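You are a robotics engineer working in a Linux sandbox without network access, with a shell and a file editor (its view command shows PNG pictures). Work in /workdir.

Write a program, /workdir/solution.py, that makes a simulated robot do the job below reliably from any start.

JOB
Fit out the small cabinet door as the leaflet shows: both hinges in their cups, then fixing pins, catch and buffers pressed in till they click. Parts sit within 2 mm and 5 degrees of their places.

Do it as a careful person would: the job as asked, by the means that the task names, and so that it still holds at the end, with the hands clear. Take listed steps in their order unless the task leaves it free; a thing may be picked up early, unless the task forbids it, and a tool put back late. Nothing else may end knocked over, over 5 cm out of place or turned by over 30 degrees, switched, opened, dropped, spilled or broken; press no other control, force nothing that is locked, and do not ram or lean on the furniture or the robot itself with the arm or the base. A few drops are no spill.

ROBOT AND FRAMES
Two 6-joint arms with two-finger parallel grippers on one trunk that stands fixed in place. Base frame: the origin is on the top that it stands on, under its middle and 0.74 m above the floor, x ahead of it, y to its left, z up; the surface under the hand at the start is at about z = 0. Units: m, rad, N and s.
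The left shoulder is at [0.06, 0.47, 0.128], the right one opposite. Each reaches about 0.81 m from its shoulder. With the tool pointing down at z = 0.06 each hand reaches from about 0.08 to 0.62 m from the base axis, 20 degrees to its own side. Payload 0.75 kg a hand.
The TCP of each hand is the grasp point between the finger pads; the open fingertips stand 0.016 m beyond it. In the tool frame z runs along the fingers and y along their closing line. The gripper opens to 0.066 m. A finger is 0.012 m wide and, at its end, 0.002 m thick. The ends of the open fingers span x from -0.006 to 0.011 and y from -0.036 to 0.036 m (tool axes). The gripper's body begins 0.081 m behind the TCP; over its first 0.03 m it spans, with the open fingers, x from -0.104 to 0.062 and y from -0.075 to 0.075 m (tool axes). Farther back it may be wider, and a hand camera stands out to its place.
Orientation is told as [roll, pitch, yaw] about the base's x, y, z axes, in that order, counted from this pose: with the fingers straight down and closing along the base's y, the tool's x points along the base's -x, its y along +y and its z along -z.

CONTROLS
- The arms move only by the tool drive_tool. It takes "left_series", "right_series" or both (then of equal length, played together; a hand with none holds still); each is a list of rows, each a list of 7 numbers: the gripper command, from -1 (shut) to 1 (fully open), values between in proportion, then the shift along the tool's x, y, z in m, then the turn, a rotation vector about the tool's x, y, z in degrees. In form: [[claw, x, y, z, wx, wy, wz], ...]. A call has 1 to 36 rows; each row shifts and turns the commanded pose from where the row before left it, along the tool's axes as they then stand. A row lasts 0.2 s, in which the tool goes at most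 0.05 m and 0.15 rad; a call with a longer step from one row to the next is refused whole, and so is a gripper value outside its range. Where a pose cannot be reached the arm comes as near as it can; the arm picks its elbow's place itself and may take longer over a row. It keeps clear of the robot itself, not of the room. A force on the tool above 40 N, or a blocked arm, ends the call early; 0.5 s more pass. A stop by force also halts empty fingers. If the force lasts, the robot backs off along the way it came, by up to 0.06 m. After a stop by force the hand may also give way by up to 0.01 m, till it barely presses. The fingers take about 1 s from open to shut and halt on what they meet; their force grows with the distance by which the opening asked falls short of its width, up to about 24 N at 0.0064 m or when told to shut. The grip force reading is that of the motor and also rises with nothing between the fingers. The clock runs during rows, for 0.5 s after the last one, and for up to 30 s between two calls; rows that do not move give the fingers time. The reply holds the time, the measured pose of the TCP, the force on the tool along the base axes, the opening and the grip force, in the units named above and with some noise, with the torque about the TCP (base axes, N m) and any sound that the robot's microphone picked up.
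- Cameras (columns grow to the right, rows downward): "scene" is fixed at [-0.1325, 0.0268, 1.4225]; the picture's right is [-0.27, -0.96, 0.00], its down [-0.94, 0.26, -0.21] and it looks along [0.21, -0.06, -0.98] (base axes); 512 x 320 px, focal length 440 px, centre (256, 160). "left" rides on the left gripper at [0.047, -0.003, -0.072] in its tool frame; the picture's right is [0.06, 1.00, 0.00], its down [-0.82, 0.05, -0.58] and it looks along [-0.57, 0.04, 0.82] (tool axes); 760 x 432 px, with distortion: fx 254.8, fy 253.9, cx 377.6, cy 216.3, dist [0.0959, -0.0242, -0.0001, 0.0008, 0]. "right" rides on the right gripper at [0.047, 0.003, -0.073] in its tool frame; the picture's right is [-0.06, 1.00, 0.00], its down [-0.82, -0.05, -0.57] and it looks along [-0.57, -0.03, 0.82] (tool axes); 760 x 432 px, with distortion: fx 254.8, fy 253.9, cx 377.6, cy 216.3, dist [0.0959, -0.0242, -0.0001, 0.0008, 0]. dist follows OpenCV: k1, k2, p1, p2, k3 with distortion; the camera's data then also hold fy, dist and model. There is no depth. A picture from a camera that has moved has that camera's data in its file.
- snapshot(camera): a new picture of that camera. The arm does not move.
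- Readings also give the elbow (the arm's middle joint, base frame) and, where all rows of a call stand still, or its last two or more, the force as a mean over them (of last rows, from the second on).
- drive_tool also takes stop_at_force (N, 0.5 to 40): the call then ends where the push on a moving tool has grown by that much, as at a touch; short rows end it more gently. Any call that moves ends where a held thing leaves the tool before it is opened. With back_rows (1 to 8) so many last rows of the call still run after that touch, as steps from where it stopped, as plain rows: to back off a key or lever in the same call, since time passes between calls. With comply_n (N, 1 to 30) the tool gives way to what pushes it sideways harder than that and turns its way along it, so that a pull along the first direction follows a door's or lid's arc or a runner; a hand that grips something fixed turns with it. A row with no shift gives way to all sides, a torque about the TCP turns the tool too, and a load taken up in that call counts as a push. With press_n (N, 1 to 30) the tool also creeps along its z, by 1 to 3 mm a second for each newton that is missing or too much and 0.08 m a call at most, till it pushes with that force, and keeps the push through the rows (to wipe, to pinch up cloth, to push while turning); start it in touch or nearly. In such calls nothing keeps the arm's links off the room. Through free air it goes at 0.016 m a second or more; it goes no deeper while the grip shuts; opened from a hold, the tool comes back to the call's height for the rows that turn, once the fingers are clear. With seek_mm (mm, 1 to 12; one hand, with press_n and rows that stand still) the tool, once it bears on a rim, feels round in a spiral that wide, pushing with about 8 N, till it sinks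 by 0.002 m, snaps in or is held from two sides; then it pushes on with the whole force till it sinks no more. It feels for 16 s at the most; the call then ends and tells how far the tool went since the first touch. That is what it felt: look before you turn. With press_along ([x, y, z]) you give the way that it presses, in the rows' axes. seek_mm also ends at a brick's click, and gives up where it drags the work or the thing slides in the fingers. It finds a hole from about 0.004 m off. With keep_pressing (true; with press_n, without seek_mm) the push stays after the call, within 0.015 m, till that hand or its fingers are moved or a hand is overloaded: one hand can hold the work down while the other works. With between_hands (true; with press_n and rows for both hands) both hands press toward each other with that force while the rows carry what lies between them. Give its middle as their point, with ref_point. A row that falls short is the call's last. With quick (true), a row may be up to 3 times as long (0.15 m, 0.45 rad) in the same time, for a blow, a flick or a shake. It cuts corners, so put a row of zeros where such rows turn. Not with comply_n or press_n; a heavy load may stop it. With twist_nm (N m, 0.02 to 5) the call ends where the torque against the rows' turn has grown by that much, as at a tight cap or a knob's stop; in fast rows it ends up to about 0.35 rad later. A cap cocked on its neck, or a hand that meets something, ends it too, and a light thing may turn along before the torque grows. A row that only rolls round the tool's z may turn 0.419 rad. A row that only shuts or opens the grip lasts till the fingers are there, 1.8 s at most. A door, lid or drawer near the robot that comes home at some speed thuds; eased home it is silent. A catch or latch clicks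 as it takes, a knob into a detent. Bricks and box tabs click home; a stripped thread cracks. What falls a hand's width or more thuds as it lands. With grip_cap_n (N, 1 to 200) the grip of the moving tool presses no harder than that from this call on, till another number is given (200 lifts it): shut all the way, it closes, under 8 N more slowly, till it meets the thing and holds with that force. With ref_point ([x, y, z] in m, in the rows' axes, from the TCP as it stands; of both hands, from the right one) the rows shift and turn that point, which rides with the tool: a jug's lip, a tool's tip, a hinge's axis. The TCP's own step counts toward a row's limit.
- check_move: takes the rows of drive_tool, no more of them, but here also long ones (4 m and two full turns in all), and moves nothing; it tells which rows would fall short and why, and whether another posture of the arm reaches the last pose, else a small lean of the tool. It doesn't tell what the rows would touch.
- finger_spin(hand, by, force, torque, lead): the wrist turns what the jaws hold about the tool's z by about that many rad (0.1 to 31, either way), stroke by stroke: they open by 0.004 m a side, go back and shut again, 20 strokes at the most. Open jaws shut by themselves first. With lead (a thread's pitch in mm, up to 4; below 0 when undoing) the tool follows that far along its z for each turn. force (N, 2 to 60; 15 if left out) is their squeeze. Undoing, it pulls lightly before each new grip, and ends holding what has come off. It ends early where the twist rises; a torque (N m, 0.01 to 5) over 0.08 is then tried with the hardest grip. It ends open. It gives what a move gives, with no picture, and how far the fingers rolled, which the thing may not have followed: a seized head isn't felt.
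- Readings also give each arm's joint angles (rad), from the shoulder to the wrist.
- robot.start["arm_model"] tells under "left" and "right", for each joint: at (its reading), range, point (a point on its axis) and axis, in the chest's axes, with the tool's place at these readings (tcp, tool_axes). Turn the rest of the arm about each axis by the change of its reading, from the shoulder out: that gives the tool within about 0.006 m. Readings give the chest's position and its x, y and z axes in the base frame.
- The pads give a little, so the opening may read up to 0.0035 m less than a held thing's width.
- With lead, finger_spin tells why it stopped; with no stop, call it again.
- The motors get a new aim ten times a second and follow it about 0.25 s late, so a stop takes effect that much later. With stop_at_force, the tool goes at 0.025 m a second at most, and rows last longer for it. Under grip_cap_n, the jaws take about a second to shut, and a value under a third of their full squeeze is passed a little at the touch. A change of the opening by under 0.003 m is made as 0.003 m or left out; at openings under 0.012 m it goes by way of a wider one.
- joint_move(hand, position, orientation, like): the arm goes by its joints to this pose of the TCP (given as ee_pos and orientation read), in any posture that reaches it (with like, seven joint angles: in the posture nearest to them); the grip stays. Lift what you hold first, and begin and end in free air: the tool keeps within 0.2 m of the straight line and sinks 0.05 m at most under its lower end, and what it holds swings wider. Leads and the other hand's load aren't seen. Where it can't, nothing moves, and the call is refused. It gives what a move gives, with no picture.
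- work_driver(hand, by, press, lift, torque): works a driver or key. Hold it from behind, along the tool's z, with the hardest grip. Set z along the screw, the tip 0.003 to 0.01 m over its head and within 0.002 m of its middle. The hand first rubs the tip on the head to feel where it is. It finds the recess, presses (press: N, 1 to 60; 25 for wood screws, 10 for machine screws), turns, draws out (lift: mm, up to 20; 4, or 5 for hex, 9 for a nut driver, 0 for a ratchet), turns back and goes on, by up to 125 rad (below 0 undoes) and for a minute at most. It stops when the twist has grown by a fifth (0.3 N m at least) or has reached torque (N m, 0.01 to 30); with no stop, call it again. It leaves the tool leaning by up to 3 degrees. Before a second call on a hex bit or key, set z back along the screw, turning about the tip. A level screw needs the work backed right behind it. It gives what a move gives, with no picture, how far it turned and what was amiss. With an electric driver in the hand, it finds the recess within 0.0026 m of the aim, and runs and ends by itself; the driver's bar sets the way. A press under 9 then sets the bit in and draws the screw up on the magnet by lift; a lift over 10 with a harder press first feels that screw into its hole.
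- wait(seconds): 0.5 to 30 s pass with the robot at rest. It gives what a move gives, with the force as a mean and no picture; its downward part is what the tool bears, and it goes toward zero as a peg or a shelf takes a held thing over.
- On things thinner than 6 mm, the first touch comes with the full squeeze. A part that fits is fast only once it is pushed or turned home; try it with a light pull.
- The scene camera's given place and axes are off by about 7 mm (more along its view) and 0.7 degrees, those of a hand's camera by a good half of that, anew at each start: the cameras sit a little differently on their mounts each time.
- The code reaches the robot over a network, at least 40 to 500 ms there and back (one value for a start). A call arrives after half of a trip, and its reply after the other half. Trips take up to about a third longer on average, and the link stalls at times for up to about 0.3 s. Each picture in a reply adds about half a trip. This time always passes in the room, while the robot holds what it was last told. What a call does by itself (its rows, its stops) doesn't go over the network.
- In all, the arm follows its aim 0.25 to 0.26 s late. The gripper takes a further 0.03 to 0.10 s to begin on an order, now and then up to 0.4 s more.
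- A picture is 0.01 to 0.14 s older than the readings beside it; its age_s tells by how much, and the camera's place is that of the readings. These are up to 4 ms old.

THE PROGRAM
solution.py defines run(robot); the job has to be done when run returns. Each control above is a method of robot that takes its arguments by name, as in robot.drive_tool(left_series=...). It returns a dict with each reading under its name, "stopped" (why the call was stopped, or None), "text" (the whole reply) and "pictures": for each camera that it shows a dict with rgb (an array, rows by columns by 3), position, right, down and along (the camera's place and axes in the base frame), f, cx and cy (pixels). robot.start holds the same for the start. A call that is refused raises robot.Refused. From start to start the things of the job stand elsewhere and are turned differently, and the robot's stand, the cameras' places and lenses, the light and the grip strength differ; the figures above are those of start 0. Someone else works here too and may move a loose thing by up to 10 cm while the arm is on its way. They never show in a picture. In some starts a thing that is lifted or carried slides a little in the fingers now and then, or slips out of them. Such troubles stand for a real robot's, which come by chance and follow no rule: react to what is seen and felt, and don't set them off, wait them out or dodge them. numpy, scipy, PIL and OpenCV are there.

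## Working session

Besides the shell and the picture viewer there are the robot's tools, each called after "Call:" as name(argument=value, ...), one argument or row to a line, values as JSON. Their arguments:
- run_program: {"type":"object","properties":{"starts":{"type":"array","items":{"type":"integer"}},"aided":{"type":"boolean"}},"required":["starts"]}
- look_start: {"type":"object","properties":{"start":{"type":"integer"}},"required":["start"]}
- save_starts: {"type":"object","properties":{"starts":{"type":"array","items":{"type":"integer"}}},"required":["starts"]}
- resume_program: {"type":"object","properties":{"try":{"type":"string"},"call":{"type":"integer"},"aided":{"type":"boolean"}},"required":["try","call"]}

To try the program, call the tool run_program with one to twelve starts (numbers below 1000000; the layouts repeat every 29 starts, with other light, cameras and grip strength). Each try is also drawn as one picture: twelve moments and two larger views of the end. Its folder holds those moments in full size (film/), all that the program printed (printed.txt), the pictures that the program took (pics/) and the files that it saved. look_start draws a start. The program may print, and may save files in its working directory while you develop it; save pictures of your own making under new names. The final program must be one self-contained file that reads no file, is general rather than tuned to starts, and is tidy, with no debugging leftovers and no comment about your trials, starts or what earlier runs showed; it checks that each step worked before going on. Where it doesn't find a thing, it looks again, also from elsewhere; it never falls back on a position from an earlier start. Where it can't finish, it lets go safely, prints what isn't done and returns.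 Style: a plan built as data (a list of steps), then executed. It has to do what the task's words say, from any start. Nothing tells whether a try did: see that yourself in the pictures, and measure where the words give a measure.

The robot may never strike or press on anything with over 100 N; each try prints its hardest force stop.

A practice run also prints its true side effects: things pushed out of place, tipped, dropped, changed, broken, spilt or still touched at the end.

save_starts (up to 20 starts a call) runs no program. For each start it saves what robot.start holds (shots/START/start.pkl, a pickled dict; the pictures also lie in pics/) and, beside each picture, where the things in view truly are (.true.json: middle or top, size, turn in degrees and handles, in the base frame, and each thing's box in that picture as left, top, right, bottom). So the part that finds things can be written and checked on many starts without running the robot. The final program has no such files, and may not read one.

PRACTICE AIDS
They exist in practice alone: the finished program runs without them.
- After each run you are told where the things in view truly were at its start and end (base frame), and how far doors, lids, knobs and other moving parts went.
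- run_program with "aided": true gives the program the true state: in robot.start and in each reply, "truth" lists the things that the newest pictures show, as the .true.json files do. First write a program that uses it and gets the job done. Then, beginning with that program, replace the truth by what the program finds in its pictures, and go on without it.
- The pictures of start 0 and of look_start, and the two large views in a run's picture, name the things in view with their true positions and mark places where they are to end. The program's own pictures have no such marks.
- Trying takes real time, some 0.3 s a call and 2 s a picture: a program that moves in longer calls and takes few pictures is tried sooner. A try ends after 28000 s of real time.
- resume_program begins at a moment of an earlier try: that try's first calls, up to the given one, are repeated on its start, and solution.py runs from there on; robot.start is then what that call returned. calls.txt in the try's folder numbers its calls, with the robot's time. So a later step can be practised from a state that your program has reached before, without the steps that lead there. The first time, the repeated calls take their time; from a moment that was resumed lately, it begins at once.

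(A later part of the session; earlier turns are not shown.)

```bash
cd /workdir && cat src/10_geometry.py src/20_arm.py
```

```text
import copy
import itertools
import re
from dataclasses import dataclass
from functools import cache, cached_property

import cv2
import numpy as np
from scipy import ndimage
from scipy.spatial.transform import Rotation

MM = 1e-3
DEG = np.pi / 180
X, Y, UP = np.eye(3)


class Trouble(Exception):
    """A step did not work out; the caller may look again and retry."""


# ---------------------------------------------------------------- geometry

def rot(vector):
    return cv2.Rodrigues(np.asarray(vector, float))[0]


def rotvec(matrix):
    return Rotation.from_matrix(matrix).as_rotvec()


def unit(vector):
    return vector / (np.linalg.norm(vector, axis=-1, keepdims=True) + 1e-12)


def wrap(angle):
    return (angle + np.pi) % (2 * np.pi) - np.pi


def heading(angle):
    return np.array([np.cos(angle), np.sin(angle), 0.0])


def bearing(vector):
    return np.arctan2(vector[1], vector[0])


def frame(position=(0, 0, 0), axes=np.eye(3)):
    pose = np.eye(4)
    pose[:3, :3], pose[:3, 3] = axes, position
    return pose


def inverse(pose):
    return frame(-pose[:3, :3].T @ pose[:3, 3], pose[:3, :3].T)


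def carry(pose, points):
    """Points given in the pose's own axes, expressed in its parent's."""
    return np.asarray(points) @ pose[:3, :3].T + pose[:3, 3]


def nudged(pose, twist):
    """The pose shifted by twist[:3] and turned about itself by twist[3:]."""
    return frame(pose[:3, 3] + twist[:3], rot(twist[3:]) @ pose[:3, :3])


def shifted(pose, shift):
    return frame(pose[:3, 3] + shift, pose[:3, :3])


def twist_between(first, second):
    return np.r_[second[:3, 3] - first[:3, 3], rotvec(second[:3, :3] @ first[:3, :3].T)]


def tool_axes(azimuth, lean=0.0, side=0.0):
    """Fingers down, the hand's camera facing the azimuth; lean swings the fingers that way."""
    return rot(UP * azimuth) @ rot(X * side) @ rot(Y * (np.pi - lean))


def gradient(function, size, step=1e-5):
    """A vector function's value at zero and its Jacobian there."""
    value = function(np.zeros(size))
    return value, np.stack([(function(d) - value) / step for d in np.eye(size) * step], -1)


def ramp(values, zero, one):
    return np.clip((values - zero) / (one - zero), 0, 1)


def leeway(shift, rise, tilt, turn):
    """How far a pose may be off: sideways and up in mm, in tilt and turn in degrees."""
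    return np.diag([shift * MM, shift * MM, rise * MM, tilt * DEG, tilt * DEG, turn * DEG])


def block(xs, ys, zs):
    """The corners of a box given in millimetres."""
    return np.array(list(itertools.product(xs, ys, zs))) * MM


def turned(profile, x=0.0, y=0.0, count=20):
    """Points on an upright round body with a profile of (radius, height), all in millimetres."""
    return np.array([[x, y, height] + radius * heading(2 * np.pi * k / count)
                     for radius, height in profile for k in range(count)]) * MM


def box_distance(points, boxes):
    """How far each point is from the nearest of some upright boxes, each given by two corners; below 0 inside."""
    beyond = np.maximum(boxes[:, 0] - points[:, None], points[:, None] - boxes[:, 1])
    return np.min(np.linalg.norm(np.maximum(beyond, 0), axis=2) + np.minimum(beyond.max(axis=2), 0), axis=1)


# ---------------------------------------------------------------- the arm

WAIST_LIMIT = 1.325                 # farther inward the arm meets the robot's body
SAG = np.array([0, 3.2, 2.2, 0, 0, 0]) * 1e-3                # rad per N m of own weight
GIVE = np.array([3.2, 6.3, 3.2, 25, 25, 25]) * 1e-3          # rad per N m of a push
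STICTION = np.array([2.6, 17.5, 5.8, 2.8, 2.8, 2.0]) * 1e-3  # rad of command lost to friction
JERK = np.array([1.6, 1.8, 2.4, 2.8, 2.8, 3.5]) * 1e-3       # rad by which a small move scatters
# Spread of the calibration: base pose, joint zeros, joint flex, camera mount.
CALIBRATION_SPREAD = np.r_[[10 * MM] * 2, 3 * MM, [0.5 * DEG] * 2, 2 * DEG,
                           [1.0 * DEG] * 3, [3.0 * DEG] * 2, 4.0 * DEG,
                           [0.001] * 2, 0.01, [5 * MM] * 3, [0.5 * DEG] * 3]


class Kinematics:
    """Closed-form model of one arm, with a calibration from read joints to the true pose."""

    def __init__(self, start, side):
        model = start["arm_model"][side]
        points = np.array(model["point"]) + start["chest position"]
        upper = points[3] - points[1]
        self.shoulder = points[1]
        self.upper = np.linalg.norm(upper)
        self.fore = np.linalg.norm(points[5] - points[3])
        self.hand = np.linalg.norm(np.array(model["tcp"]) - model["point"][5])
        forward = np.cross(model["axis"][1], UP)
        self.crook = np.arctan2(upper @ forward, upper[2]) - model["at"][1]
        self.limits = np.array(model["range"])[[0, 1, 3, 4, 5, 6]] + [0.06, -0.06]
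        self.limits[0] = -WAIST_LIMIT, WAIST_LIMIT
        self.calibration = np.zeros(len(CALIBRATION_SPREAD))

    def links(self, q):
        """Elbow, wrist and tool pose of the ideal arm."""
        waist = rot(UP * q[0])
        fore = waist @ rot(Y * (q[1] + q[2]))
        elbow = self.shoulder + self.upper * waist @ rot(Y * (q[1] + self.crook))[:, 2]
        wrist = elbow + self.fore * fore[:, 2]
        axes = fore @ rot(UP * q[3]) @ rot(Y * q[4]) @ rot(UP * q[5])
        return elbow, wrist, frame(wrist + self.hand * axes[:, 2], axes)

    def ideal_pose(self, q):
        return self.links(q)[2]

    def ideal_joints(self, pose):
        """Joints of the ideal arm for a tool pose, elbow up; None where it is too far."""
        wrist = pose[:3, 3] - self.hand * pose[:3, 2] - self.shoulder
        span = np.linalg.norm(wrist)
        bend = (span ** 2 - self.upper ** 2 - self.fore ** 2) / (2 * self.upper * self.fore)
        if abs(bend) >= 1:
            return None
        bend = np.arccos(bend)
        upper = (np.arctan2(np.hypot(*wrist[:2]), wrist[2])
                 - np.arctan2(self.fore * np.sin(bend), self.upper + self.fore * np.cos(bend)))
        waist = bearing(wrist)
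        rest = (rot(UP * waist) @ rot(Y * (upper + bend))).T @ pose[:3, :3]
        return np.array([waist, upper - self.crook, bend + self.crook, bearing(rest[:, 2]),
                         np.arccos(np.clip(rest[2, 2], -1, 1)), np.arctan2(rest[2, 1], -rest[2, 0])])

    def weight(self, q):
        """Rough torque of the arm's own weight on each pitch joint, N m."""
        upper = self.upper * np.sin(q[1] + self.crook)
        fore = self.fore * np.sin(q[1] + q[2])
        hand = 0.09 * np.sin(q[1] + q[2] + q[4] * np.cos(q[3]))
        wrist = 7.8 * hand
        elbow = wrist + 11.5 * fore
        return np.array([0, elbow + 20.7 * upper, elbow, 0, wrist, 0])

    def joint_errors(self, q, calibration):
        flex = np.zeros(6)
        flex[[1, 2, 4]] = calibration[12:15]
        return calibration[6:12] + flex * self.weight(q)

    def base_error(self, calibration):
        return nudged(frame(self.shoulder), calibration[:6]) @ frame(-self.shoulder)

    def true_pose(self, q, calibration=None):
        calibration = self.calibration if calibration is None else calibration
        return self.base_error(calibration) @ self.ideal_pose(q + self.joint_errors(q, calibration))

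    def joints_for(self, pose):
        """Read joints that put the tool at a true pose; None where it is too far."""
        q = self.ideal_joints(inverse(self.base_error(self.calibration)) @ pose)
        if q is None:
            return None
        q = q - self.joint_errors(q - self.calibration[6:12], self.calibration)
        return np.r_[q[:5], wrap(q[5])]

    def slack(self, q):
        """How far the joints keep from their ends, from full stretch and from a straight wrist."""
        if q is None:
            return -1.0
        return min(np.min(q - self.limits[:, 0]), np.min(self.limits[:, 1] - q),
                   q[2] - self.crook - 0.25, q[4] - 0.15, 2.2 - abs(q[3]))


class Arm(Kinematics):
    """Moves one arm in true poses, making up for sag and joint friction."""

    def __init__(self, robot, side):
        super().__init__(robot.start, side)
        self.robot, self.side = robot, side
        self.outward = 1 if side == "left" else -1
        self.opening = OPENING          # as asked for
        self.held = None                # the part in its fingers, in the tool's axes
        self.grasp = None               # that part's pose when the fingers closed
        self.clicks = 0                 # how many it has heard
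        self.stiction = STICTION.copy()
        self.play = np.zeros(6)         # where each joint stands within its friction, -1 to 1
        self.drift = np.eye(4)          # what the last picture found beyond the calibration
        self.sightings = []
        self.white = np.ones(3)         # the colour that its camera gives to white
        self.take(robot.start)
        self.given_mount = inverse(self.ideal_pose(self.q)) @ camera_pose(robot.start["pictures"][side])

    def take(self, reply):
        """Keep the readings of a reply."""
        self.reply = reply
        axes = Rotation.from_euler("xyz", reply[self.side + "_orientation"]).as_matrix()
        self.q = self.ideal_joints(frame(reply[self.side + "_ee_pos"], axes @ np.diag([-1, 1, -1])))
        self.width = reply[self.side + "_grip_width"]
        self.force = np.array(reply[self.side + "_wrist_force"])

    @property
    def pose(self):
        return self.drift @ self.true_pose(self.q)

    @property
    def claw(self):
        return float(np.clip(2 * self.opening / OPENING - 1, -1, 1))

    def mount(self, calibration=None):
        """The camera's pose in the tool's axes."""
        calibration = self.calibration if calibration is None else calibration
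        return nudged(self.given_mount, calibration[15:21])

    def joints_at(self, pose):
        q = self.joints_for(inverse(self.drift) @ pose)
        if self.slack(q) < -0.03:
            raise Trouble(f"the {self.side} arm cannot reach there")
        return q

    def friction(self, q):
        loaded = np.ones(6)
        loaded[1] = 0.45 + 0.55 * abs(self.weight(q)[1]) / 7.0
        return self.stiction * loaded

    def command_for(self, q, play):
        return q - SAG * self.weight(q) + self.friction(q) * play

    def rows_through(self, commands):
        poses = [self.ideal_pose(c) for c in commands]
        steps = [inverse(a) @ b for a, b in zip(poses, poses[1:])]
        return [[float(v) for v in (self.claw, *s[:3, 3], *rotvec(s[:3, :3]) / DEG)] for s in steps]

    def drive(self, rows, **options):
        """Play rows; False where the call ended early or fell short."""
        for first in range(0, len(rows), 36):
            self.take(self.robot.drive_tool(**{self.side + "_series": rows[first:first + 36]}, **options))
            self.clicks += bool(re.search(r"heard:.*(snap|click)", self.reply["text"]))
            if self.reply["stopped"] or "out of reach" in self.reply["text"]:
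                return False
        return True

    def follow(self, path, **options):
        """Go through a list of joint positions, one row for each."""
        start, before = self.q, self.play
        play, marks = 0.4 * before, start
        commands = [self.command_for(start, before)]
        for index, q in enumerate(path):
            ahead = path[min(index + 1, len(path) - 1)] - marks
            play = np.where(np.abs(ahead) > 0.0007, np.sign(ahead), play)
            marks = np.where(np.abs(q - marks) > 0.0007, q, marks)
            commands.append(self.command_for(q, play))
        done = self.drive(self.rows_through(commands), **options)
        wanted, went = path[-1] - start, self.q - start
        lag = (commands[-1] - self.command_for(self.q, 0)) / self.friction(self.q)
        if not done:
            self.play = 0.5 * play
        elif np.abs(wanted).max() > 0.08:
            self.play = play
        else:
            driven = np.abs(play) == 1
            stuck = driven & (went * play < 0.001)
            self.play = np.clip(np.where(driven, 0.6 * lag + 0.4 * play, lag), -2, 2)
            self.play = np.where(stuck, 0.85 * play, self.play)
            turned = driven & (play * before < 0)
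            self.stiction *= np.where(turned, 1 + 0.2 * np.clip(lag * play - 1, -0.4, 0.4), 1)
            self.stiction = np.clip(self.stiction, 0.5 * STICTION, 1.8 * STICTION)
        return done

    def allows(self, path):
        """Whether the robot finds all of a way within reach and clear of itself."""
        rows = self.rows_through([self.q, *path[:-1:1 + len(path) // 30], path[-1]])
        try:
            return "would fall short" not in self.robot.check_move(**{self.side + "_series": rows})["text"]
        except self.robot.Refused:
            return False

    def in_rows(self, path):
        """A way through joint positions, in steps that each suit one row."""
        poses = [self.ideal_pose(q) for q in path]
        steps = np.array([twist_between(a, b) for a, b in itertools.pairwise(poses)])
        sizes = np.maximum(np.linalg.norm(steps[:, :3], axis=1) / 0.03, np.linalg.norm(steps[:, 3:], axis=1) / 0.1)
        marks = np.r_[0, np.cumsum(sizes + 1e-6)]
        at = np.linspace(0, marks[-1], int(marks[-1]) + 2)[1:]
        return list(np.stack([np.interp(at, marks, column) for column in np.transpose(path)], -1))

    def joint_line(self, start, goal):
        return self.in_rows(np.linspace(start, goal, 12))

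    def slide(self, goal, pace=0.015, **options):
        """Take the tool to a true pose along a straight line."""
        start = self.pose
        twist = twist_between(start, goal)
        count = int(max(np.linalg.norm(twist[:3]) / pace, np.linalg.norm(twist[3:]) / 0.08)) + 1
        path = [self.joints_at(nudged(start, twist * (k + 1) / count)) for k in range(count)]
        return self.follow(path, **options)

    def settle(self, goal, point=(0, 0, 0.012), within=0.6 * MM, tries=8):
        """Correct in free air till a point of the tool is where the goal pose puts it.

        The joints move in small jerks, so each correction uses as few of them as it can.
        Gives the distance that is left.
        """
        def miss(change):
            pose = self.drift @ self.true_pose(self.q + change)
            return np.r_[(carry(pose, point) - carry(goal, point)) * [1, 1, 0.7],
                         0.025 * twist_between(goal, pose)[3:]]

        for attempt in range(tries + 1):
            error, slope = gradient(miss, 6)
            left = np.linalg.norm(error)
            if left < within * (1 + attempt / tries / 2) or attempt == tries:
                return left
            options = []
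            for chosen in list(itertools.product((0, 1), repeat=6))[1:]:
                change = -np.linalg.lstsq(slope * chosen, error, rcond=None)[0] * chosen
                change = np.sign(change) * np.maximum(np.abs(change), 0.7 * JERK)
                scatter = np.sum((slope * chosen * JERK) ** 2)
                options.append((np.sum((error + slope @ change) ** 2) + 0.6 * scatter, change))
            change = min(options, key=lambda option: option[0])[1]
            steps = 2 + int(np.abs(change).max() / 0.04)
            self.follow([self.q + change * min(k + 1, steps) / steps for k in range(steps + 1)])

    def push(self, point, most):
        """Push straight down with a point of the tool, harder step by step, till a click or that force.

        Each joint is commanded ahead by what it yields, so the point does not wander. Gives where it got to.
        """
        start, clicks = carry(self.pose, point), self.clicks
        command = self.command_for(self.q, self.play)
        for _ in range(18):
            tip = self.pose @ frame(point)
            slope = gradient(lambda d: twist_between(tip, self.drift @ self.true_pose(self.q + d) @ frame(point)), 6)[1]
            back = np.r_[0.6 * (start - tip[:3, 3])[:2], np.zeros(4)]
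            change = np.linalg.solve(slope, back) - 3.0 * GIVE * slope[2]
            done = self.drive(self.rows_through(np.linspace(command, command + change, 3)))
            command = command + change
            if not done or self.clicks > clicks or self.force[2] > most or start[2] - tip[2, 3] > 0.016:
                break
        reached, self.play = carry(self.pose, point), np.zeros(6)
        if done:
            self.drive(self.rows_through(np.linspace(command, self.command_for(self.q, 0), 4)))
        return reached

    def open_to(self, width):
        self.opening = width
        return self.drive([[self.claw, 0, 0, 0, 0, 0, 0]])

    def snapshot(self):
        """A picture, placed where the calibration expects the camera."""
        picture = self.robot.snapshot(camera=self.side)["pictures"][self.side]
        q = self.ideal_joints(camera_pose(picture) @ inverse(self.given_mount))
        return View(picture, self.true_pose(q) @ self.mount(), q, self.mount(), self.width, self.white)

    def learn(self, view, information):
        """Add a camera pose that was measured on the door to the calibration."""
        doubt = np.linalg.inv(information + np.eye(6)) + leeway(0.3, 0.3, 0.07, 0.07) ** 2
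        self.sightings.append((view.q, view.pose, np.linalg.cholesky(np.linalg.inv(doubt)).T))
        self.calibrate()

    def calibrate(self):
        """Fit the calibration to all camera poses measured on the door so far."""
        def misses(calibration):
            mount = self.mount(calibration)
            return np.array([root @ twist_between(seen, self.true_pose(q, calibration) @ mount)
                             for q, seen, root in self.sightings])

        for _ in range(3):
            miss, slope = gradient(lambda d: misses(self.calibration + d), len(self.calibration), 1e-6)
            trust = 1 / (1 + np.sum(miss ** 2, axis=1) / max(20, 3 * np.median(np.sum(miss ** 2, axis=1))))
            normal = np.einsum("n,nij,nik->jk", trust, slope, slope) + np.diag(CALIBRATION_SPREAD ** -2)
            pull = np.einsum("n,nij,ni->j", trust, slope, miss) + self.calibration / CALIBRATION_SPREAD ** 2
            self.calibration = self.calibration - np.linalg.solve(normal, pull)
```

```bash
cd /workdir && cat src/90_work.py
```

```text
# ---------------------------------------------------------------- the work

FINGERTIP = np.array([3, 0, 16]) * MM
FLANGE_MIDDLE = np.array([-11, 0, 2.5]) * MM
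ATTEMPTS = 7


@dataclass(eq=False)
class Step:
    name: str
    kind: Kind
    seat: np.ndarray        # in the door's axes
    force: float            # the hardest push that it may get, N
    clicks: bool = True
    part: Part = None       # what has been set into its hole
    done: bool = False


def make_plan():
    """The leaflet's steps, in its order."""
    return ([Step(f"hinge {n}", HINGE, frame(cup), 7, clicks=False) for n, cup in enumerate(CUPS, 1)]
            + [Step(f"fixing pin {n}", PIN, frame(hole + UP * 0.0025), 26) for n, hole in enumerate(PIN_HOLES, 1)]
            + [Step("catch", CATCH, frame(np.mean(CATCH_HOLES, axis=0)), 30)]
            + [Step(f"buffer {n}", BUFFER, frame(hole), 28) for n, hole in enumerate(BUFFER_HOLES, 1)])


class Fitter(Eyes):
    """Carries out the steps."""

    def __init__(self, robot):
        super().__init__(robot)
        self.snags = []         # places at which a part could not be taken

    def snags_at(self, part):
        return sum(np.linalg.norm(place - part.place) < 0.015 for place in self.snags)

    def find(self, kind):
        """A loose part of this kind: one that is on the door already, else the clearest."""
        if not any(part.kind is kind for part in self.bench.loose):
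            self.survey()
        parts = [part for part in self.bench.loose if part.kind is kind]
        if not parts:
            raise Trouble(f"no loose {kind.name} is to be seen")
        return self.inspect(max(parts, key=lambda part: part.match + (self.bench.level(part.place) > 0)
                                - 0.2 * self.snags_at(part)))

    def lower(self, arm, goal, pace=0.004):
        """Go down to a pose with care; gives how far over it the hand has ended."""
        arm.slide(goal, pace, stop_at_force=22)
        self.check_grip(arm)
        return arm.pose[2, 3] - goal[2, 3]

    def rise(self, arm, height=0.03):
        goal = shifted(arm.pose, UP * height)
        arm.slide(goal, 0.008)
        if goal[2, 3] - arm.pose[2, 3] > 0.006:
            arm.slide(goal)
        self.check_grip(arm)

    def check_grip(self, arm):
        """Where the held part has gone from the fingers, it is to be looked for under them."""
        if arm.held and arm.width < 0.002:
            kind, place, arm.held = arm.held.kind, arm.pose[:3, 3] * [1, 1, 0], None
            self.bench.loose.append(Part(kind, kind.lying(place + UP * self.bench.level(place), 0), 1.0))
            raise Trouble(f"the {kind.name} slipped out of the fingers")

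    def pick(self, part, holds):
        """Take a part in the first of the holds that the arm gets to."""
        skipped = 3 * self.snags_at(part) % max(len(holds), 1)
        self.snags.append(part.place)
        for hold in (holds[skipped:] + holds[:skipped])[:40]:
            if self.travel(hold.arm, shifted(hold.tool(part), UP * HOVER), hold.opening, hold.tool(part)):
                break
        else:
            raise Trouble(f"no hand gets at the {part.kind.name}")
        arm = hold.arm
        doubt = leeway(1, 0.7, 1, 3) if self.bench.level(part.place) else leeway(2.5, 1, 2, 5)
        seen = fit_part([self.look(arm)], part.kind, part.pose, doubt, 8)
        if seen.match < 0.3:
            raise Trouble(f"the {part.kind.name} has moved")
        part.pose = seen.pose
        tool = hold.tool(part)
        arm.settle(shifted(tool, UP * (HOVER - 0.006)), within=1.0 * MM, tries=3)
        blocked = self.lower(arm, shifted(tool, UP * 0.004)) > 0.004
        if not blocked:
            arm.settle(shifted(tool, UP * 0.003), within=0.8 * MM, tries=3)
            blocked = self.lower(arm, tool) > 0.0015 and self.lower(arm, tool) > 0.0025
        if blocked:
            raise Trouble(f"something keeps the fingers from the {part.kind.name}")
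        if arm.force[2] > 5:
            arm.slide(shifted(arm.pose, UP * 0.0008))
        arm.open_to(0) or arm.open_to(0)
        if not -0.004 < arm.width - hold.grip.width * MM < 0.002:
            raise Trouble(f"the fingers did not close on the {part.kind.name} as they should")
        arm.held = hold.held(part)
        arm.held.pose = arm.grasp = shifted(arm.held.pose, (inverse(arm.pose) @ tool)[:3, 3] * [1, 0, 1])
        self.bench.loose.remove(part)
        self.snags = [place for place in self.snags if np.linalg.norm(place - part.place) > 0.03]
        self.rise(arm)
        return arm

    def look_in_hand(self, arm):
        """See where the hand is over the door, and how the part sits in its fingers."""
        view, kind = self.look(arm), arm.held.kind
        tool = view.pose @ inverse(view.mount)
        doubt = np.kron(np.eye(2), tool[:3, :3]) @ np.diag([2 * MM, 0.8 * MM, 2 * MM, 1 * DEG, 3 * DEG, 1 * DEG])
        seen = fit_part([view], kind, tool @ arm.grasp, doubt, 8)
        if seen.match > 0.25:
            arm.held.pose = inverse(tool) @ seen.pose
        return seen.match

    def let_go(self, arm):
        """Open a little and rise; gives the part as it was left."""
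        part = Part(arm.held.kind, arm.pose @ arm.held.pose, 1.0)
        arm.held = None
        arm.open_to(arm.width + 0.001 + 2 * RELEASE_GAP)
        self.rise(arm)
        return part

    def lay_down(self, arm, spots):
        """Lay the held part on the door, in the best of the spots that the arm gets to."""
        for _, spot in self.planner.placings(arm, arm.held, arm.width, spots)[:12]:
            tool = spot @ inverse(arm.held.pose)
            if self.travel(arm, shifted(tool, UP * HOVER), then=tool):
                break
        else:
            raise Trouble(f"the {arm.held.kind.name} cannot be laid on the door")
        self.check_grip(arm)
        self.look_in_hand(arm)
        tool = shifted(tool, UP * (DOOR_TOP - Part(arm.held.kind, tool @ arm.held.pose).bottom))
        for depth in (0, 0.002, 0.004):
            if self.lower(arm, shifted(tool, -UP * depth)) > 0.001 and arm.force[2] > 3:
                break
        arm.slide(shifted(arm.pose, UP * 0.0008))
        part = self.let_go(arm)
        self.bench.loose.append(part)
        return part

    def stage(self, part, fitting_holds):
        """Move a part onto the door, turned so that a hand can take it to fit it."""
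        spots = self.planner.spots(part, fitting_holds)
        options = [(0, None)]
        for score, hold in self.planner.fetchings(part)[:60]:
            handy = 0.3
            if score > max(option[0] for option in options):
                ways = self.planner.placings(hold.arm, hold.held(part), hold.grip.width * MM, spots, [part])
                handy = min(ways[0][0], 1) ** 0.5 if ways else 0
            options.append((score * handy, hold))
        return self.lay_down(self.pick(part, [hold for _, hold in ranked(options)]), spots)

    def insert(self, arm, seat):
        """Set the held part into its hole as far as it goes freely, and let go."""
        kind = arm.held.kind

        def tool(height):
            return shifted(goal, UP * height) @ inverse(arm.held.pose)

        for _, goal in self.planner.seatings(arm, arm.held, seat, arm.width)[:8]:
            if self.travel(arm, tool(kind.depth + 0.012), then=tool(0)):
                break
        else:
            raise Trouble(f"the {kind.name} cannot be brought to its place")
        self.check_grip(arm)
        for attempt in range(6):
            aim = 0.0013 * heading(attempt * np.pi / 2) * (attempt > 1)
            for height in (0.004, 0.003):
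                self.look_in_hand(arm)
                arm.settle(shifted(tool(kind.depth + height), aim), carry(arm.held.pose, -UP * kind.depth))
            end = max(kind.proud, stop_height(tool(0), goal))
            if (self.lower(arm, shifted(tool(max(end, kind.depth - 0.006)), aim), 0.002) < 0.003
                    and self.lower(arm, shifted(tool(end), aim), 0.002) < 0.003):
                return Part(kind, goal, self.let_go(arm).match)
            arm.slide(tool(kind.depth + 0.006), 0.004)
        raise Trouble(f"the {kind.name} does not find its hole")

    def set_in(self, step):
        """Find a part for the step, lay it right for the hand if need be, and set it into its hole."""
        seat = self.bench.door @ step.seat
        part = self.find(step.kind)
        holds = self.planner.fitting_holds(part, seat)
        for _ in range(3):
            ways = []
            if self.bench.level(part.place) and (part.pose[:3, :3] @ part.kind.rests[0][2])[2] > 0.98:
                ways = self.planner.pickings(part, [hold for _, hold in holds])
            ways = ranked((ease * dict(map(reversed, holds))[hold], hold) for ease, hold in ways if ease > 0.2)
            if ways:
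                return self.insert(self.pick(part, [hold for _, hold in ways]), seat)
            part = self.inspect(self.stage(part, holds))
        raise Trouble(f"the {step.kind.name} does not come to lie right")

    def press(self, step):
        """Push a part home with the shut fingertips; gives whether it clicked, and how far it stands out."""
        kind = step.kind
        top = carry(step.part.pose, FLANGE_MIDDLE if kind is HINGE else UP * kind.top)
        for _, arm, tool in self.planner.pressings(top + UP * kind.proud)[:12]:
            if self.travel(arm, shifted(tool, UP * 0.025), 0.0, tool):
                break
        else:
            raise Trouble(f"no hand gets over the {kind.name}")
        clicks = arm.clicks
        self.look(arm)
        arm.slide(shifted(tool, UP * 0.009))
        self.look(arm)
        for _ in range(3):
            if arm.settle(shifted(tool, UP * 0.005), FINGERTIP) < 0.0013:
                break
        self.lower(arm, shifted(tool, -UP * 0.001), 0.002)
        reached = arm.push(carry(inverse(tool), top + UP * kind.proud), step.force)
        self.rise(arm)
        return arm.clicks > clicks, reached[2] - top[2]

    def check(self, step):
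        """Look whether a part stands in its hole; if not, it counts as loose again."""
        part = step.part
        view = self.close_view(part.place, 0.125 + 1.2 * part.kind.radius)
        seen = fit_part([view], part.kind, shifted(part.pose, UP * part.kind.proud), leeway(1.5, 1, 2, 3), 6)
        off = twist_between(part.pose, seen.pose)
        if seen.match < 0.35 or np.linalg.norm(off[:2]) > 0.003 or part.kind is HINGE and abs(off[5]) > 4 * DEG:
            self.bench.fitted.remove(part)
            self.bench.loose.append(Part(part.kind, seen.pose, 1.0))
            step.part = None
            raise Trouble(f"the {part.kind.name} does not stand in its hole")

    def fit(self, step):
        if step.part is None:
            step.part = self.set_in(step)
            self.bench.fitted.append(step.part)
        clicked, left = self.press(step)
        if not clicked:
            self.check(step)
            if step.clicks or left > 0.003:
                raise Trouble(f"the {step.kind.name} has not gone home")
        step.done = True

    def recover(self):
        """Get each hand empty and up from the table."""
        for arm in self.arms:
            try:
                if not arm.held and arm.opening == 0 and arm.width > 0.002:
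                    arm.open_to(arm.width + 2 * RELEASE_GAP)
                self.check_grip(arm)
                if arm.pose[2, 3] < 0.07:
                    self.rise(arm)
                if arm.held:
                    self.lay_down(arm, self.planner.spots(arm.held, []))
            except Trouble as trouble:
                print(trouble)

    def work_through(self, plan):
        for step in plan:
            for _ in range(ATTEMPTS):
                if step.done:
                    break
                try:
                    self.fit(step)
                except Trouble as trouble:
                    print(f"{step.name}: {trouble}")
                    self.recover()
            if not step.done:
                return


def run(robot):
    fitter, plan = Fitter(robot), make_plan()
    fitter.calibrate()
    fitter.survey()
    fitter.work_through(plan)
    for arm in fitter.arms:
        fitter.park(arm)
    print("Not done:", ", ".join(step.name for step in plan if not step.done) or "nothing")
```

Call:
run_program(
  starts=[0,2,3,5,6,7,9,10,11,13,15,18],
  aided=true,
)

```text
start 0: the simulator could not run this start; take another

start 2: the program crashed; ended at 597 s after 382 calls; force stops 0; side effects: none; picture: runs/015_start2/film.png
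truly, at the start (base frame, m): pin-on hinge middle [0.391, 0.201, 0.015], turned -42.0 degrees; pin-on hinge middle [0.079, 0.133, 0.015], turned -5.0 degrees; fixing pin middle [0.511, -0.336, 0.006], turned 24.0 degrees; door buffer middle [0.381, -0.355, 0.008], turned 36.0 degrees; press-in catch middle [0.169, -0.214, 0.008], turned 76.0 degrees; small cabinet door middle [0.33, -0.025, 0.009], turned -90.0 degrees; fittings box leaflet middle [0.559, 0.82, 0.133], turned -90.0 degrees
truly, at the end (base frame, m): pin-on hinge middle [0.431, 0.065, 0.022], turned -90.0 degrees; pin-on hinge middle [0.432, -0.115, 0.021], turned -91.0 degrees; fixing pin middle [0.483, -0.272, 0.006], turned -127.0 degrees; fixing pin middle [0.401, 0.091, 0.019], turned -119.0 degrees; press-in catch middle [0.169, -0.214, 0.008], turned 76.0 degrees; cabinet door leaflet middle [0.581, 0.026, 0.133], turned -88.0 degrees; small cabinet door middle [0.33, -0.025, 0.009], turned -90.0 degrees
                      ~~~~^^^^^^^^^^^^
  File "solution.py", line 1686, in work_through
    self.fit(step)
    ~~~~~~~~^^^^^^
  File "solution.py", line 1798, in saving_fit
    return inner(self, step)
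  File "solution.py", line 1779, in g
    try: r = f(self, *a, **k)
             ~^^^^^^^^^^^^^^^
  File "solution.py", line 1657, in fit
    step.part = self.set_in(step)
                ~~~~~~~~~~~^^^^^^
  File "solution.py", line 1610, in set_in
    part = self.find(step.kind)
  File "solution.py", line 1475, in find
    return self.inspect(max(parts, key=lambda part: part.match + (self.bench.level(part.place) > 0)
           ~~~~~~~~~~~~^^^^^^^^^^^^^^^^^^^^^^^^^^^^^^^^^^^^^^^^^^^^^^^^^^^^^^^^^^^^^^^^^^^^^^^^^^^^
                            - 0.2 * self.snags_at(part)))
                            ^^^^^^^^^^^^^^^^^^^^^^^^^^^^^
  File "solution.py", line 1779, in g
    try: r = f(self, *a, **k)
             ~^^^^^^^^^^^^^^^
  File "solution.py", line 1400, in inspect
    view = self.close_view(part.place, distance + 1.2 * kind.radius)
  File "solution.py", line 1391, in close_view
    view = self.look_at(place, distance + farther, wish, arms)
  File "solution.py", line 1346, in look_at
    if self.travel(arm, tool, OPENING):
       ~~~~~~~~~~~^^^^^^^^^^^^^^^^^^^^
  File "solution.py", line 1283, in travel
    return self.move(arm, tool, opening, then)
           ~~~~~~~~~^^^^^^^^^^^^^^^^^^^^^^^^^^
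  File "solution.py", line 1813, in new_move
    n = ctx['robot'].n; t0 = time.time(); ok = move(self, arm, tool, *a, **k)
                                               ~~~~^^^^^^^^^^^^^^^^^^^^^^^^^^
  File "solution.py", line 1272, in move
    if not arm.follow(path):
           ~~~~~~~~~~^^^^^^
  File "solution.py", line 284, in follow
    done = self.drive(self.rows_through(commands), **options)
  File "solution.py", line 1842, in new_drive
    ok = drive(self, rows, **o)
  File "solution.py", line 268, in drive
    self.take(self.robot.drive_tool(**{self.side + "_series": rows[first:first + 36]}, **options))
              ~~~~~~~~~~~~~~~~~~~~~^^^^^^^^^^^^^^^^^^^^^^^^^^^^^^^^^^^^^^^^^^^^^^^^^^^^^^^^^^^^^^
  File "solution.py", line 1720, in call
    out = getattr(s.r, name)(**kw); s.n += 1; s.put(name, kw, out)
           ~~~~~~~~~~~~^^
Refused: row 1 steps farther than a row can; nothing moved

start 3: the program ran to its end; ended at 1425 s after 1078 calls; force stops 0; side effects: none; picture: runs/015_start3/film.png
truly, at the start (base frame, m): pin-on hinge middle [0.28, 0.403, 0.015], turned -176.0 degrees; pin-on hinge middle [0.064, 0.145, 0.015], turned 39.0 degrees; fixing pin middle [0.095, -0.134, 0.006], turned -109.0 degrees; fixing pin middle [0.159, -0.184, 0.006], turned 30.0 degrees; fixing pin middle [0.295, -0.274, 0.006], turned -42.0 degrees; fixing pin middle [0.086, -0.024, 0.006], turned 13.0 degrees; door buffer middle [0.417, -0.241, 0.008], turned -11.0 degrees; door buffer middle [0.406, -0.292, 0.008], turned -20.0 degrees; press-in catch middle [0.163, -0.316, 0.008], turned -42.0 degrees; small cabinet door middle [0.33, -0.025, 0.009], turned -90.0 degrees; cabinet door leaflet middle [0.569, 0.078, 0.133], turned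 -91.0 degrees
truly, at the end (base frame, m): pin-on hinge middle [0.432, 0.066, 0.021], turned -90.0 degrees; pin-on hinge middle [0.432, -0.114, 0.022], turned -90.0 degrees; fixing pin middle [0.402, 0.039, 0.019], turned 30.0 degrees; fixing pin middle [0.402, -0.089, 0.019], turned 152.0 degrees; fixing pin middle [0.402, -0.141, 0.019], turned -106.0 degrees; fixing pin middle [0.402, 0.091, 0.019], turned -165.0 degrees; door buffer middle [0.243, -0.155, 0.019], turned 63.0 degrees; press-in catch middle [0.249, -0.025, 0.021], turned -90.0 degrees; small cabinet door middle [0.331, -0.025, 0.009], turned -90.0 degrees; cabinet door leaflet middle [0.569, 0.078, 0.133], turned -91.0 degrees
hinge 1: something keeps the fingers from the hinge
fixing pin 4: the pin is not where it was seen
buffer 1: what looked like a buffer is none
buffer 1: the buffer has not gone home
buffer 1: the buffer has not gone home
buffer 1: the buffer does not stand in its hole
Not done: nothing

start 5: the program ran to its end; ended at 1517 s after 899 calls; force stops 0; side effects: none; picture: runs/015_start5/film.png
truly, at the start (base frame, m): pin-on hinge middle [0.311, 0.396, 0.015], turned 51.0 degrees; pin-on hinge middle [0.159, 0.185, 0.015], turned -26.0 degrees; fixing pin middle [0.354, -0.496, 0.006], turned 60.0 degrees; fixing pin middle [0.47, -0.413, 0.006], turned -35.0 degrees; fixing pin middle [0.266, -0.441, 0.006], turned -158.0 degrees; door buffer middle [0.385, -0.293, 0.008], turned -105.0 degrees; press-in catch middle [0.22, -0.49, 0.008], turned -169.0 degrees; small cabinet door middle [0.33, -0.025, 0.009], turned -90.0 degrees; cabinet door leaflet middle [0.6, 0.028, 0.133], turned -96.0 degrees
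truly, at the end (base frame, m): pin-on hinge middle [0.431, 0.065, 0.022], turned -90.0 degrees; pin-on hinge middle [0.432, -0.115, 0.022], turned -90.0 degrees; fixing pin middle [0.401, 0.091, 0.019], turned 107.0 degrees; fixing pin middle [0.402, -0.089, 0.019], turned 167.0 degrees; fixing pin middle [0.402, 0.039, 0.019], turned -89.0 degrees; fixing pin middle [0.402, -0.141, 0.02], turned -136.0 degrees; door buffer middle [0.242, -0.155, 0.019], turned -49.0 degrees; door buffer middle [0.242, 0.105, 0.019], turned -75.0 degrees; press-in catch middle [0.248, -0.025, 0.021], turned -90.0 degrees; small cabinet door middle [0.33, -0.025, 0.009], turned -90.0 degrees
hinge 2: something keeps the fingers from the hinge
buffer 1: the buffer is not where it was seen
Not done: nothing

start 6: the program ran to its end; ended at 1670 s after 853 calls; force stops 0; side effects: none; picture: runs/015_start6/film.png
truly, at the start (base frame, m): pin-on hinge middle [0.26, 0.289, 0.013], turned -9.0 degrees; fixing pin middle [0.343, -0.292, 0.006], turned 11.0 degrees; press-in catch middle [0.337, -0.403, 0.008], turned 39.0 degrees; small cabinet door middle [0.28, 0.025, 0.009], turned -90.0 degrees; cabinet door leaflet middle [0.539, -0.033, 0.133], turned -88.0 degrees
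truly, at the end (base frame, m): pin-on hinge middle [0.382, 0.115, 0.022], turned -89.0 degrees; pin-on hinge middle [0.382, -0.065, 0.022], turned -90.0 degrees; fixing pin middle [0.352, -0.039, 0.019], turned -71.0 degrees; fixing pin middle [0.352, -0.091, 0.019], turned 121.0 degrees; door buffer middle [0.192, -0.105, 0.019], turned 10.0 degrees; press-in catch middle [0.198, 0.025, 0.021], turned -90.0 degrees; small cabinet door middle [0.28, 0.025, 0.009], turned -90.0 degrees
hinge 1: something keeps the fingers from the hinge
Not done: nothing

start 7: the program ran to its end; ended at 423 s after 365 calls; force stops 0; side effects: none; picture: runs/015_start7/film.png
truly, at the start (base frame, m): pin-on hinge middle [0.292, 0.204, 0.016], turned 146.0 degrees; pin-on hinge middle [0.149, 0.344, 0.015], turned -70.0 degrees; fixing pin middle [0.281, -0.325, 0.006], turned 164.0 degrees; fixing pin middle [0.205, -0.44, 0.006], turned 115.0 degrees; fixing pin middle [0.395, -0.42, 0.006], turned 16.0 degrees; door buffer middle [0.214, -0.315, 0.008], turned 134.0 degrees; door buffer middle [0.154, -0.379, 0.008], turned 6.0 degrees; press-in catch middle [0.162, -0.133, 0.008], turned 176.0 degrees; fittings box leaflet middle [0.559, 0.82, 0.133], turned -90.0 degrees
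truly, at the end (base frame, m): pin-on hinge middle [0.431, 0.065, 0.021], turned -90.0 degrees; pin-on hinge middle [0.149, 0.344, 0.015], turned -70.0 degrees; fixing pin middle [0.281, -0.325, 0.006], turned 164.0 degrees; fixing pin middle [0.205, -0.44, 0.006], turned 115.0 degrees; fixing pin middle [0.395, -0.42, 0.006], turned 16.0 degrees; door buffer middle [0.214, -0.315, 0.008], turned 134.0 degrees; door buffer middle [0.154, -0.379, 0.008], turned 6.0 degrees; press-in catch middle [0.162, -0.133, 0.008], turned 176.0 degrees; cabinet door leaflet middle [0.563, -0.081, 0.133], turned -93.0 degrees; small cabinet door middle [0.33, -0.025, 0.009], turned -90.0 degrees
hinge 1: no hand gets at the hinge
hinge 2: no hand gets at the hinge
hinge 2: no hand gets at the hinge
hinge 2: no hand gets at the hinge
hinge 2: no hand gets at the hinge
hinge 2: no hand gets at the hinge
hinge 2: no hand gets at the hinge
hinge 2: no hand gets at the hinge
Not done: hinge 2, fixing pin 1, fixing pin 2, fixing pin 3, fixing pin 4, catch, buffer 1, buffer 2

start 9: the program ran to its end; ended at 1262 s after 851 calls; force stops 0; side effects: none; picture: runs/015_start9/film.png
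truly, at the start (base frame, m): pin-on hinge middle [0.141, 0.333, 0.015], turned 66.0 degrees; pin-on hinge middle [0.411, 0.213, 0.015], turned -100.0 degrees; fixing pin middle [0.325, -0.402, 0.006], turned 8.0 degrees; fixing pin middle [0.215, -0.509, 0.006], turned -57.0 degrees; door buffer middle [0.335, -0.29, 0.008], turned -99.0 degrees; press-in catch middle [0.236, -0.26, 0.008], turned -5.0 degrees; fittings box leaflet middle [0.508, 0.77, 0.133], turned -90.0 degrees; small cabinet door middle [0.28, -0.075, 0.009], turned -90.0 degrees; cabinet door leaflet middle [0.534, -0.07, 0.133], turned -99.0 degrees
truly, at the end (base frame, m): pin-on hinge middle [0.382, -0.164, 0.022], turned -90.0 degrees; pin-on hinge middle [0.382, 0.016, 0.021], turned -90.0 degrees; fixing pin middle [0.352, -0.01, 0.02], turned -120.0 degrees; fixing pin middle [0.352, -0.19, 0.019], turned -71.0 degrees; fixing pin middle [0.352, 0.042, 0.02], turned -121.0 degrees; fixing pin middle [0.352, -0.138, 0.02], turned 119.0 degrees; door buffer middle [0.193, 0.056, 0.019], turned 44.0 degrees; press-in catch middle [0.199, -0.074, 0.021], turned -89.0 degrees; small cabinet door middle [0.281, -0.074, 0.009], turned -90.0 degrees; cabinet door leaflet middle [0.534, -0.07, 0.133], turned -99.0 degrees
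Not done: nothing

start 10: the program ran to its end; ended at 1303 s after 986 calls; force stops 0; side effects: none; picture: runs/015_start10/film.png
truly, at the start (base frame, m): pin-on hinge middle [0.373, 0.217, 0.015], turned 29.0 degrees; pin-on hinge middle [0.41, 0.355, 0.015], turned -22.0 degrees; fixing pin middle [0.361, -0.378, 0.006], turned -85.0 degrees; fixing pin middle [0.073, -0.071, 0.006], turned -97.0 degrees; fixing pin middle [0.402, -0.351, 0.006], turned 1.0 degrees; door buffer middle [0.186, -0.112, 0.008], turned -21.0 degrees; door buffer middle [0.189, -0.435, 0.008], turned -6.0 degrees; press-in catch middle [0.205, -0.322, 0.008], turned -54.0 degrees; small cabinet door middle [0.33, -0.025, 0.009], turned -90.0 degrees; cabinet door leaflet middle [0.574, 0.086, 0.133], turned -90.0 degrees
truly, at the end (base frame, m): pin-on hinge middle [0.431, 0.066, 0.021], turned -90.0 degrees; pin-on hinge middle [0.432, -0.114, 0.022], turned -90.0 degrees; fixing pin middle [0.402, -0.14, 0.019], turned -106.0 degrees; fixing pin middle [0.402, -0.088, 0.019], turned -135.0 degrees; fixing pin middle [0.402, 0.092, 0.019], turned 16.0 degrees; fixing pin middle [0.402, 0.04, 0.019], turned -165.0 degrees; door buffer middle [0.242, 0.106, 0.019], turned 61.0 degrees; door buffer middle [0.242, -0.154, 0.019], turned -164.0 degrees; press-in catch middle [0.248, -0.024, 0.021], turned -90.0 degrees; cabinet door leaflet middle [0.574, 0.086, 0.133], turned -90.0 degrees; small cabinet door middle [0.33, -0.024, 0.009], turned -90.0 degrees
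hinge 2: the hinge has moved
buffer 1: the buffer does not stand in its hole
buffer 1: what looked like a buffer is none
Not done: nothing

start 11: the program ran to its end; ended at 967 s after 591 calls; force stops 0; side effects: none; picture: runs/015_start11/film.png
truly, at the start (base frame, m): pin-on hinge middle [0.232, 0.358, 0.015], turned -57.0 degrees; pin-on hinge middle [0.109, 0.13, 0.015], turned 172.0 degrees; fixing pin middle [0.38, -0.204, 0.006], turned 35.0 degrees; fixing pin middle [0.43, -0.294, 0.006], turned -70.0 degrees; fixing pin middle [0.377, -0.347, 0.006], turned 175.0 degrees; fixing pin middle [0.378, -0.311, 0.006], turned -162.0 degrees; door buffer middle [0.276, -0.453, 0.007], turned 0.0 degrees; press-in catch middle [0.204, -0.421, 0.008], turned 88.0 degrees; cabinet door leaflet middle [0.584, -0.088, 0.133], turned -82.0 degrees; fittings box leaflet middle [0.558, 0.82, 0.133], turned -90.0 degrees; small cabinet door middle [0.33, -0.025, 0.009], turned -90.0 degrees
truly, at the end (base frame, m): pin-on hinge middle [0.432, -0.114, 0.022], turned -89.0 degrees; pin-on hinge middle [0.431, 0.066, 0.022], turned -90.0 degrees; fixing pin middle [0.401, 0.04, 0.019], turned -150.0 degrees; door buffer middle [0.276, -0.453, 0.007], turned 0.0 degrees; press-in catch middle [0.204, -0.421, 0.008], turned 88.0 degrees; small cabinet door middle [0.33, -0.025, 0.009], turned -90.0 degrees; cabinet door leaflet middle [0.584, -0.088, 0.133], turned -82.0 degrees
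hinge 1: something keeps the fingers from the hinge
fixing pin 2: no hand gets at the pin
fixing pin 4: no hand gets at the pin
fixing pin 4: the pin is not where it was seen
fixing pin 4: no hand gets at the pin
fixing pin 4: no hand gets at the pin
fixing pin 4: no hand gets at the pin
fixing pin 4: no hand gets at the pin
fixing pin 4: no hand gets at the pin
Not done: fixing pin 4, catch, buffer 1, buffer 2

start 13: the program ran to its end; ended at 931 s after 730 calls; force stops 0; side effects: none; picture: runs/015_start13/film.png
truly, at the start (base frame, m): pin-on hinge middle [0.328, 0.251, 0.015], turned 95.0 degrees; pin-on hinge middle [0.435, 0.37, 0.015], turned -135.0 degrees; fixing pin middle [0.379, -0.32, 0.006], turned -134.0 degrees; fixing pin middle [0.113, -0.359, 0.006], turned 142.0 degrees; fixing pin middle [0.116, -0.139, 0.006], turned 112.0 degrees; fixing pin middle [0.159, -0.217, 0.006], turned 150.0 degrees; door buffer middle [0.153, -0.023, 0.008], turned 70.0 degrees; door buffer middle [0.149, -0.278, 0.008], turned -141.0 degrees; press-in catch middle [0.236, -0.28, 0.008], turned 48.0 degrees; small cabinet door middle [0.28, 0.025, 0.009], turned -90.0 degrees; cabinet door leaflet middle [0.532, -0.024, 0.133], turned -95.0 degrees
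truly, at the end (base frame, m): pin-on hinge middle [0.381, 0.116, 0.022], turned -90.0 degrees; pin-on hinge middle [0.381, -0.065, 0.022], turned -90.0 degrees; fixing pin middle [0.351, 0.09, 0.019], turned -94.0 degrees; fixing pin middle [0.113, -0.359, 0.006], turned 142.0 degrees; fixing pin middle [0.351, 0.141, 0.019], turned 151.0 degrees; fixing pin middle [0.351, -0.091, 0.019], turned -45.0 degrees; door buffer middle [0.153, -0.023, 0.008], turned 70.0 degrees; door buffer middle [0.149, -0.278, 0.008], turned -141.0 degrees; press-in catch middle [0.236, -0.28, 0.008], turned 48.0 degrees; small cabinet door middle [0.28, 0.025, 0.009], turned -90.0 degrees
fixing pin 3: the right arm was stopped on its way
fixing pin 3: what looked like a pin is none
fixing pin 4: the right arm was stopped on its way
fixing pin 4: the right arm was stopped on its way
fixing pin 4: the right arm was stopped on its way
fixing pin 4: the right arm was stopped on its way
fixing pin 4: no hand gets at the pin
fixing pin 4: the right arm was stopped on its way
fixing pin 4: the right arm was stopped on its way
Not done: fixing pin 4, catch, buffer 1, buffer 2

start 15: the program ran to its end; ended at 1286 s after 935 calls; force stops 0; side effects: none; picture: runs/015_start15/film.png
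truly, at the start (base frame, m): pin-on hinge middle [0.446, 0.291, 0.015], turned -76.0 degrees; pin-on hinge middle [0.23, 0.444, 0.013], turned 57.0 degrees; fixing pin middle [0.373, -0.236, 0.006], turned -31.0 degrees; fixing pin middle [0.266, -0.464, 0.006], turned 42.0 degrees; fixing pin middle [0.366, -0.393, 0.006], turned 100.0 degrees; door buffer middle [0.414, -0.357, 0.008], turned 31.0 degrees; press-in catch middle [0.418, -0.29, 0.008], turned 97.0 degrees; fittings box leaflet middle [0.559, 0.82, 0.133], turned -90.0 degrees
truly, at the end (base frame, m): pin-on hinge middle [0.432, 0.064, 0.022], turned -90.0 degrees; pin-on hinge middle [0.432, -0.116, 0.021], turned -90.0 degrees; fixing pin middle [0.402, 0.038, 0.019], turned 106.0 degrees; fixing pin middle [0.402, -0.142, 0.019], turned -93.0 degrees; fixing pin middle [0.402, -0.09, 0.019], turned 122.0 degrees; fixing pin middle [0.402, 0.09, 0.019], turned 75.0 degrees; door buffer middle [0.243, -0.156, 0.019], turned 1.0 degrees; press-in catch middle [0.249, -0.026, 0.021], turned -90.0 degrees; small cabinet door middle [0.331, -0.026, 0.009], turned -90.0 degrees
buffer 2: the buffer does not find its hole
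Not done: nothing

start 18: the program ran to its end; ended at 1557 s after 1034 calls; force stops 0; side effects: none; picture: runs/015_start18/film.png
truly, at the start (base frame, m): pin-on hinge middle [0.145, 0.232, 0.015], turned -88.0 degrees; pin-on hinge middle [0.364, 0.278, 0.015], turned 18.0 degrees; fixing pin middle [0.156, 0.012, 0.006], turned 50.0 degrees; fixing pin middle [0.376, -0.178, 0.006], turned -96.0 degrees; fixing pin middle [0.41, -0.19, 0.006], turned 109.0 degrees; door buffer middle [0.302, -0.386, 0.008], turned -142.0 degrees; door buffer middle [0.361, -0.326, 0.008], turned 66.0 degrees; press-in catch middle [0.267, -0.17, 0.008], turned -34.0 degrees; small cabinet door middle [0.33, 0.025, 0.009], turned -90.0 degrees; cabinet door leaflet middle [0.555, 0.111, 0.133], turned -90.0 degrees
truly, at the end (base frame, m): pin-on hinge middle [0.431, -0.064, 0.022], turned -89.0 degrees; pin-on hinge middle [0.431, 0.115, 0.021], turned -90.0 degrees; fixing pin middle [0.401, 0.141, 0.019], turned -106.0 degrees; fixing pin middle [0.401, -0.039, 0.019], turned -147.0 degrees; fixing pin middle [0.401, -0.091, 0.019], turned -88.0 degrees; fixing pin middle [0.401, 0.089, 0.019], turned -163.0 degrees; door buffer middle [0.242, 0.155, 0.019], turned -106.0 degrees; door buffer middle [0.242, -0.105, 0.019], turned 95.0 degrees; press-in catch middle [0.248, 0.025, 0.021], turned -90.0 degrees; cabinet door leaflet middle [0.556, 0.111, 0.133], turned -90.0 degrees; small cabinet door middle [0.33, 0.025, 0.009], turned -90.0 degrees
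hinge 2: something keeps the fingers from the hinge
hinge 2: something keeps the fingers from the hinge
buffer 1: the buffer is not where it was seen
buffer 1: what looked like a buffer is none
buffer 1: the fingers did not close on the buffer as they should
buffer 2: the buffer is not where it was seen
Not done: nothing
```

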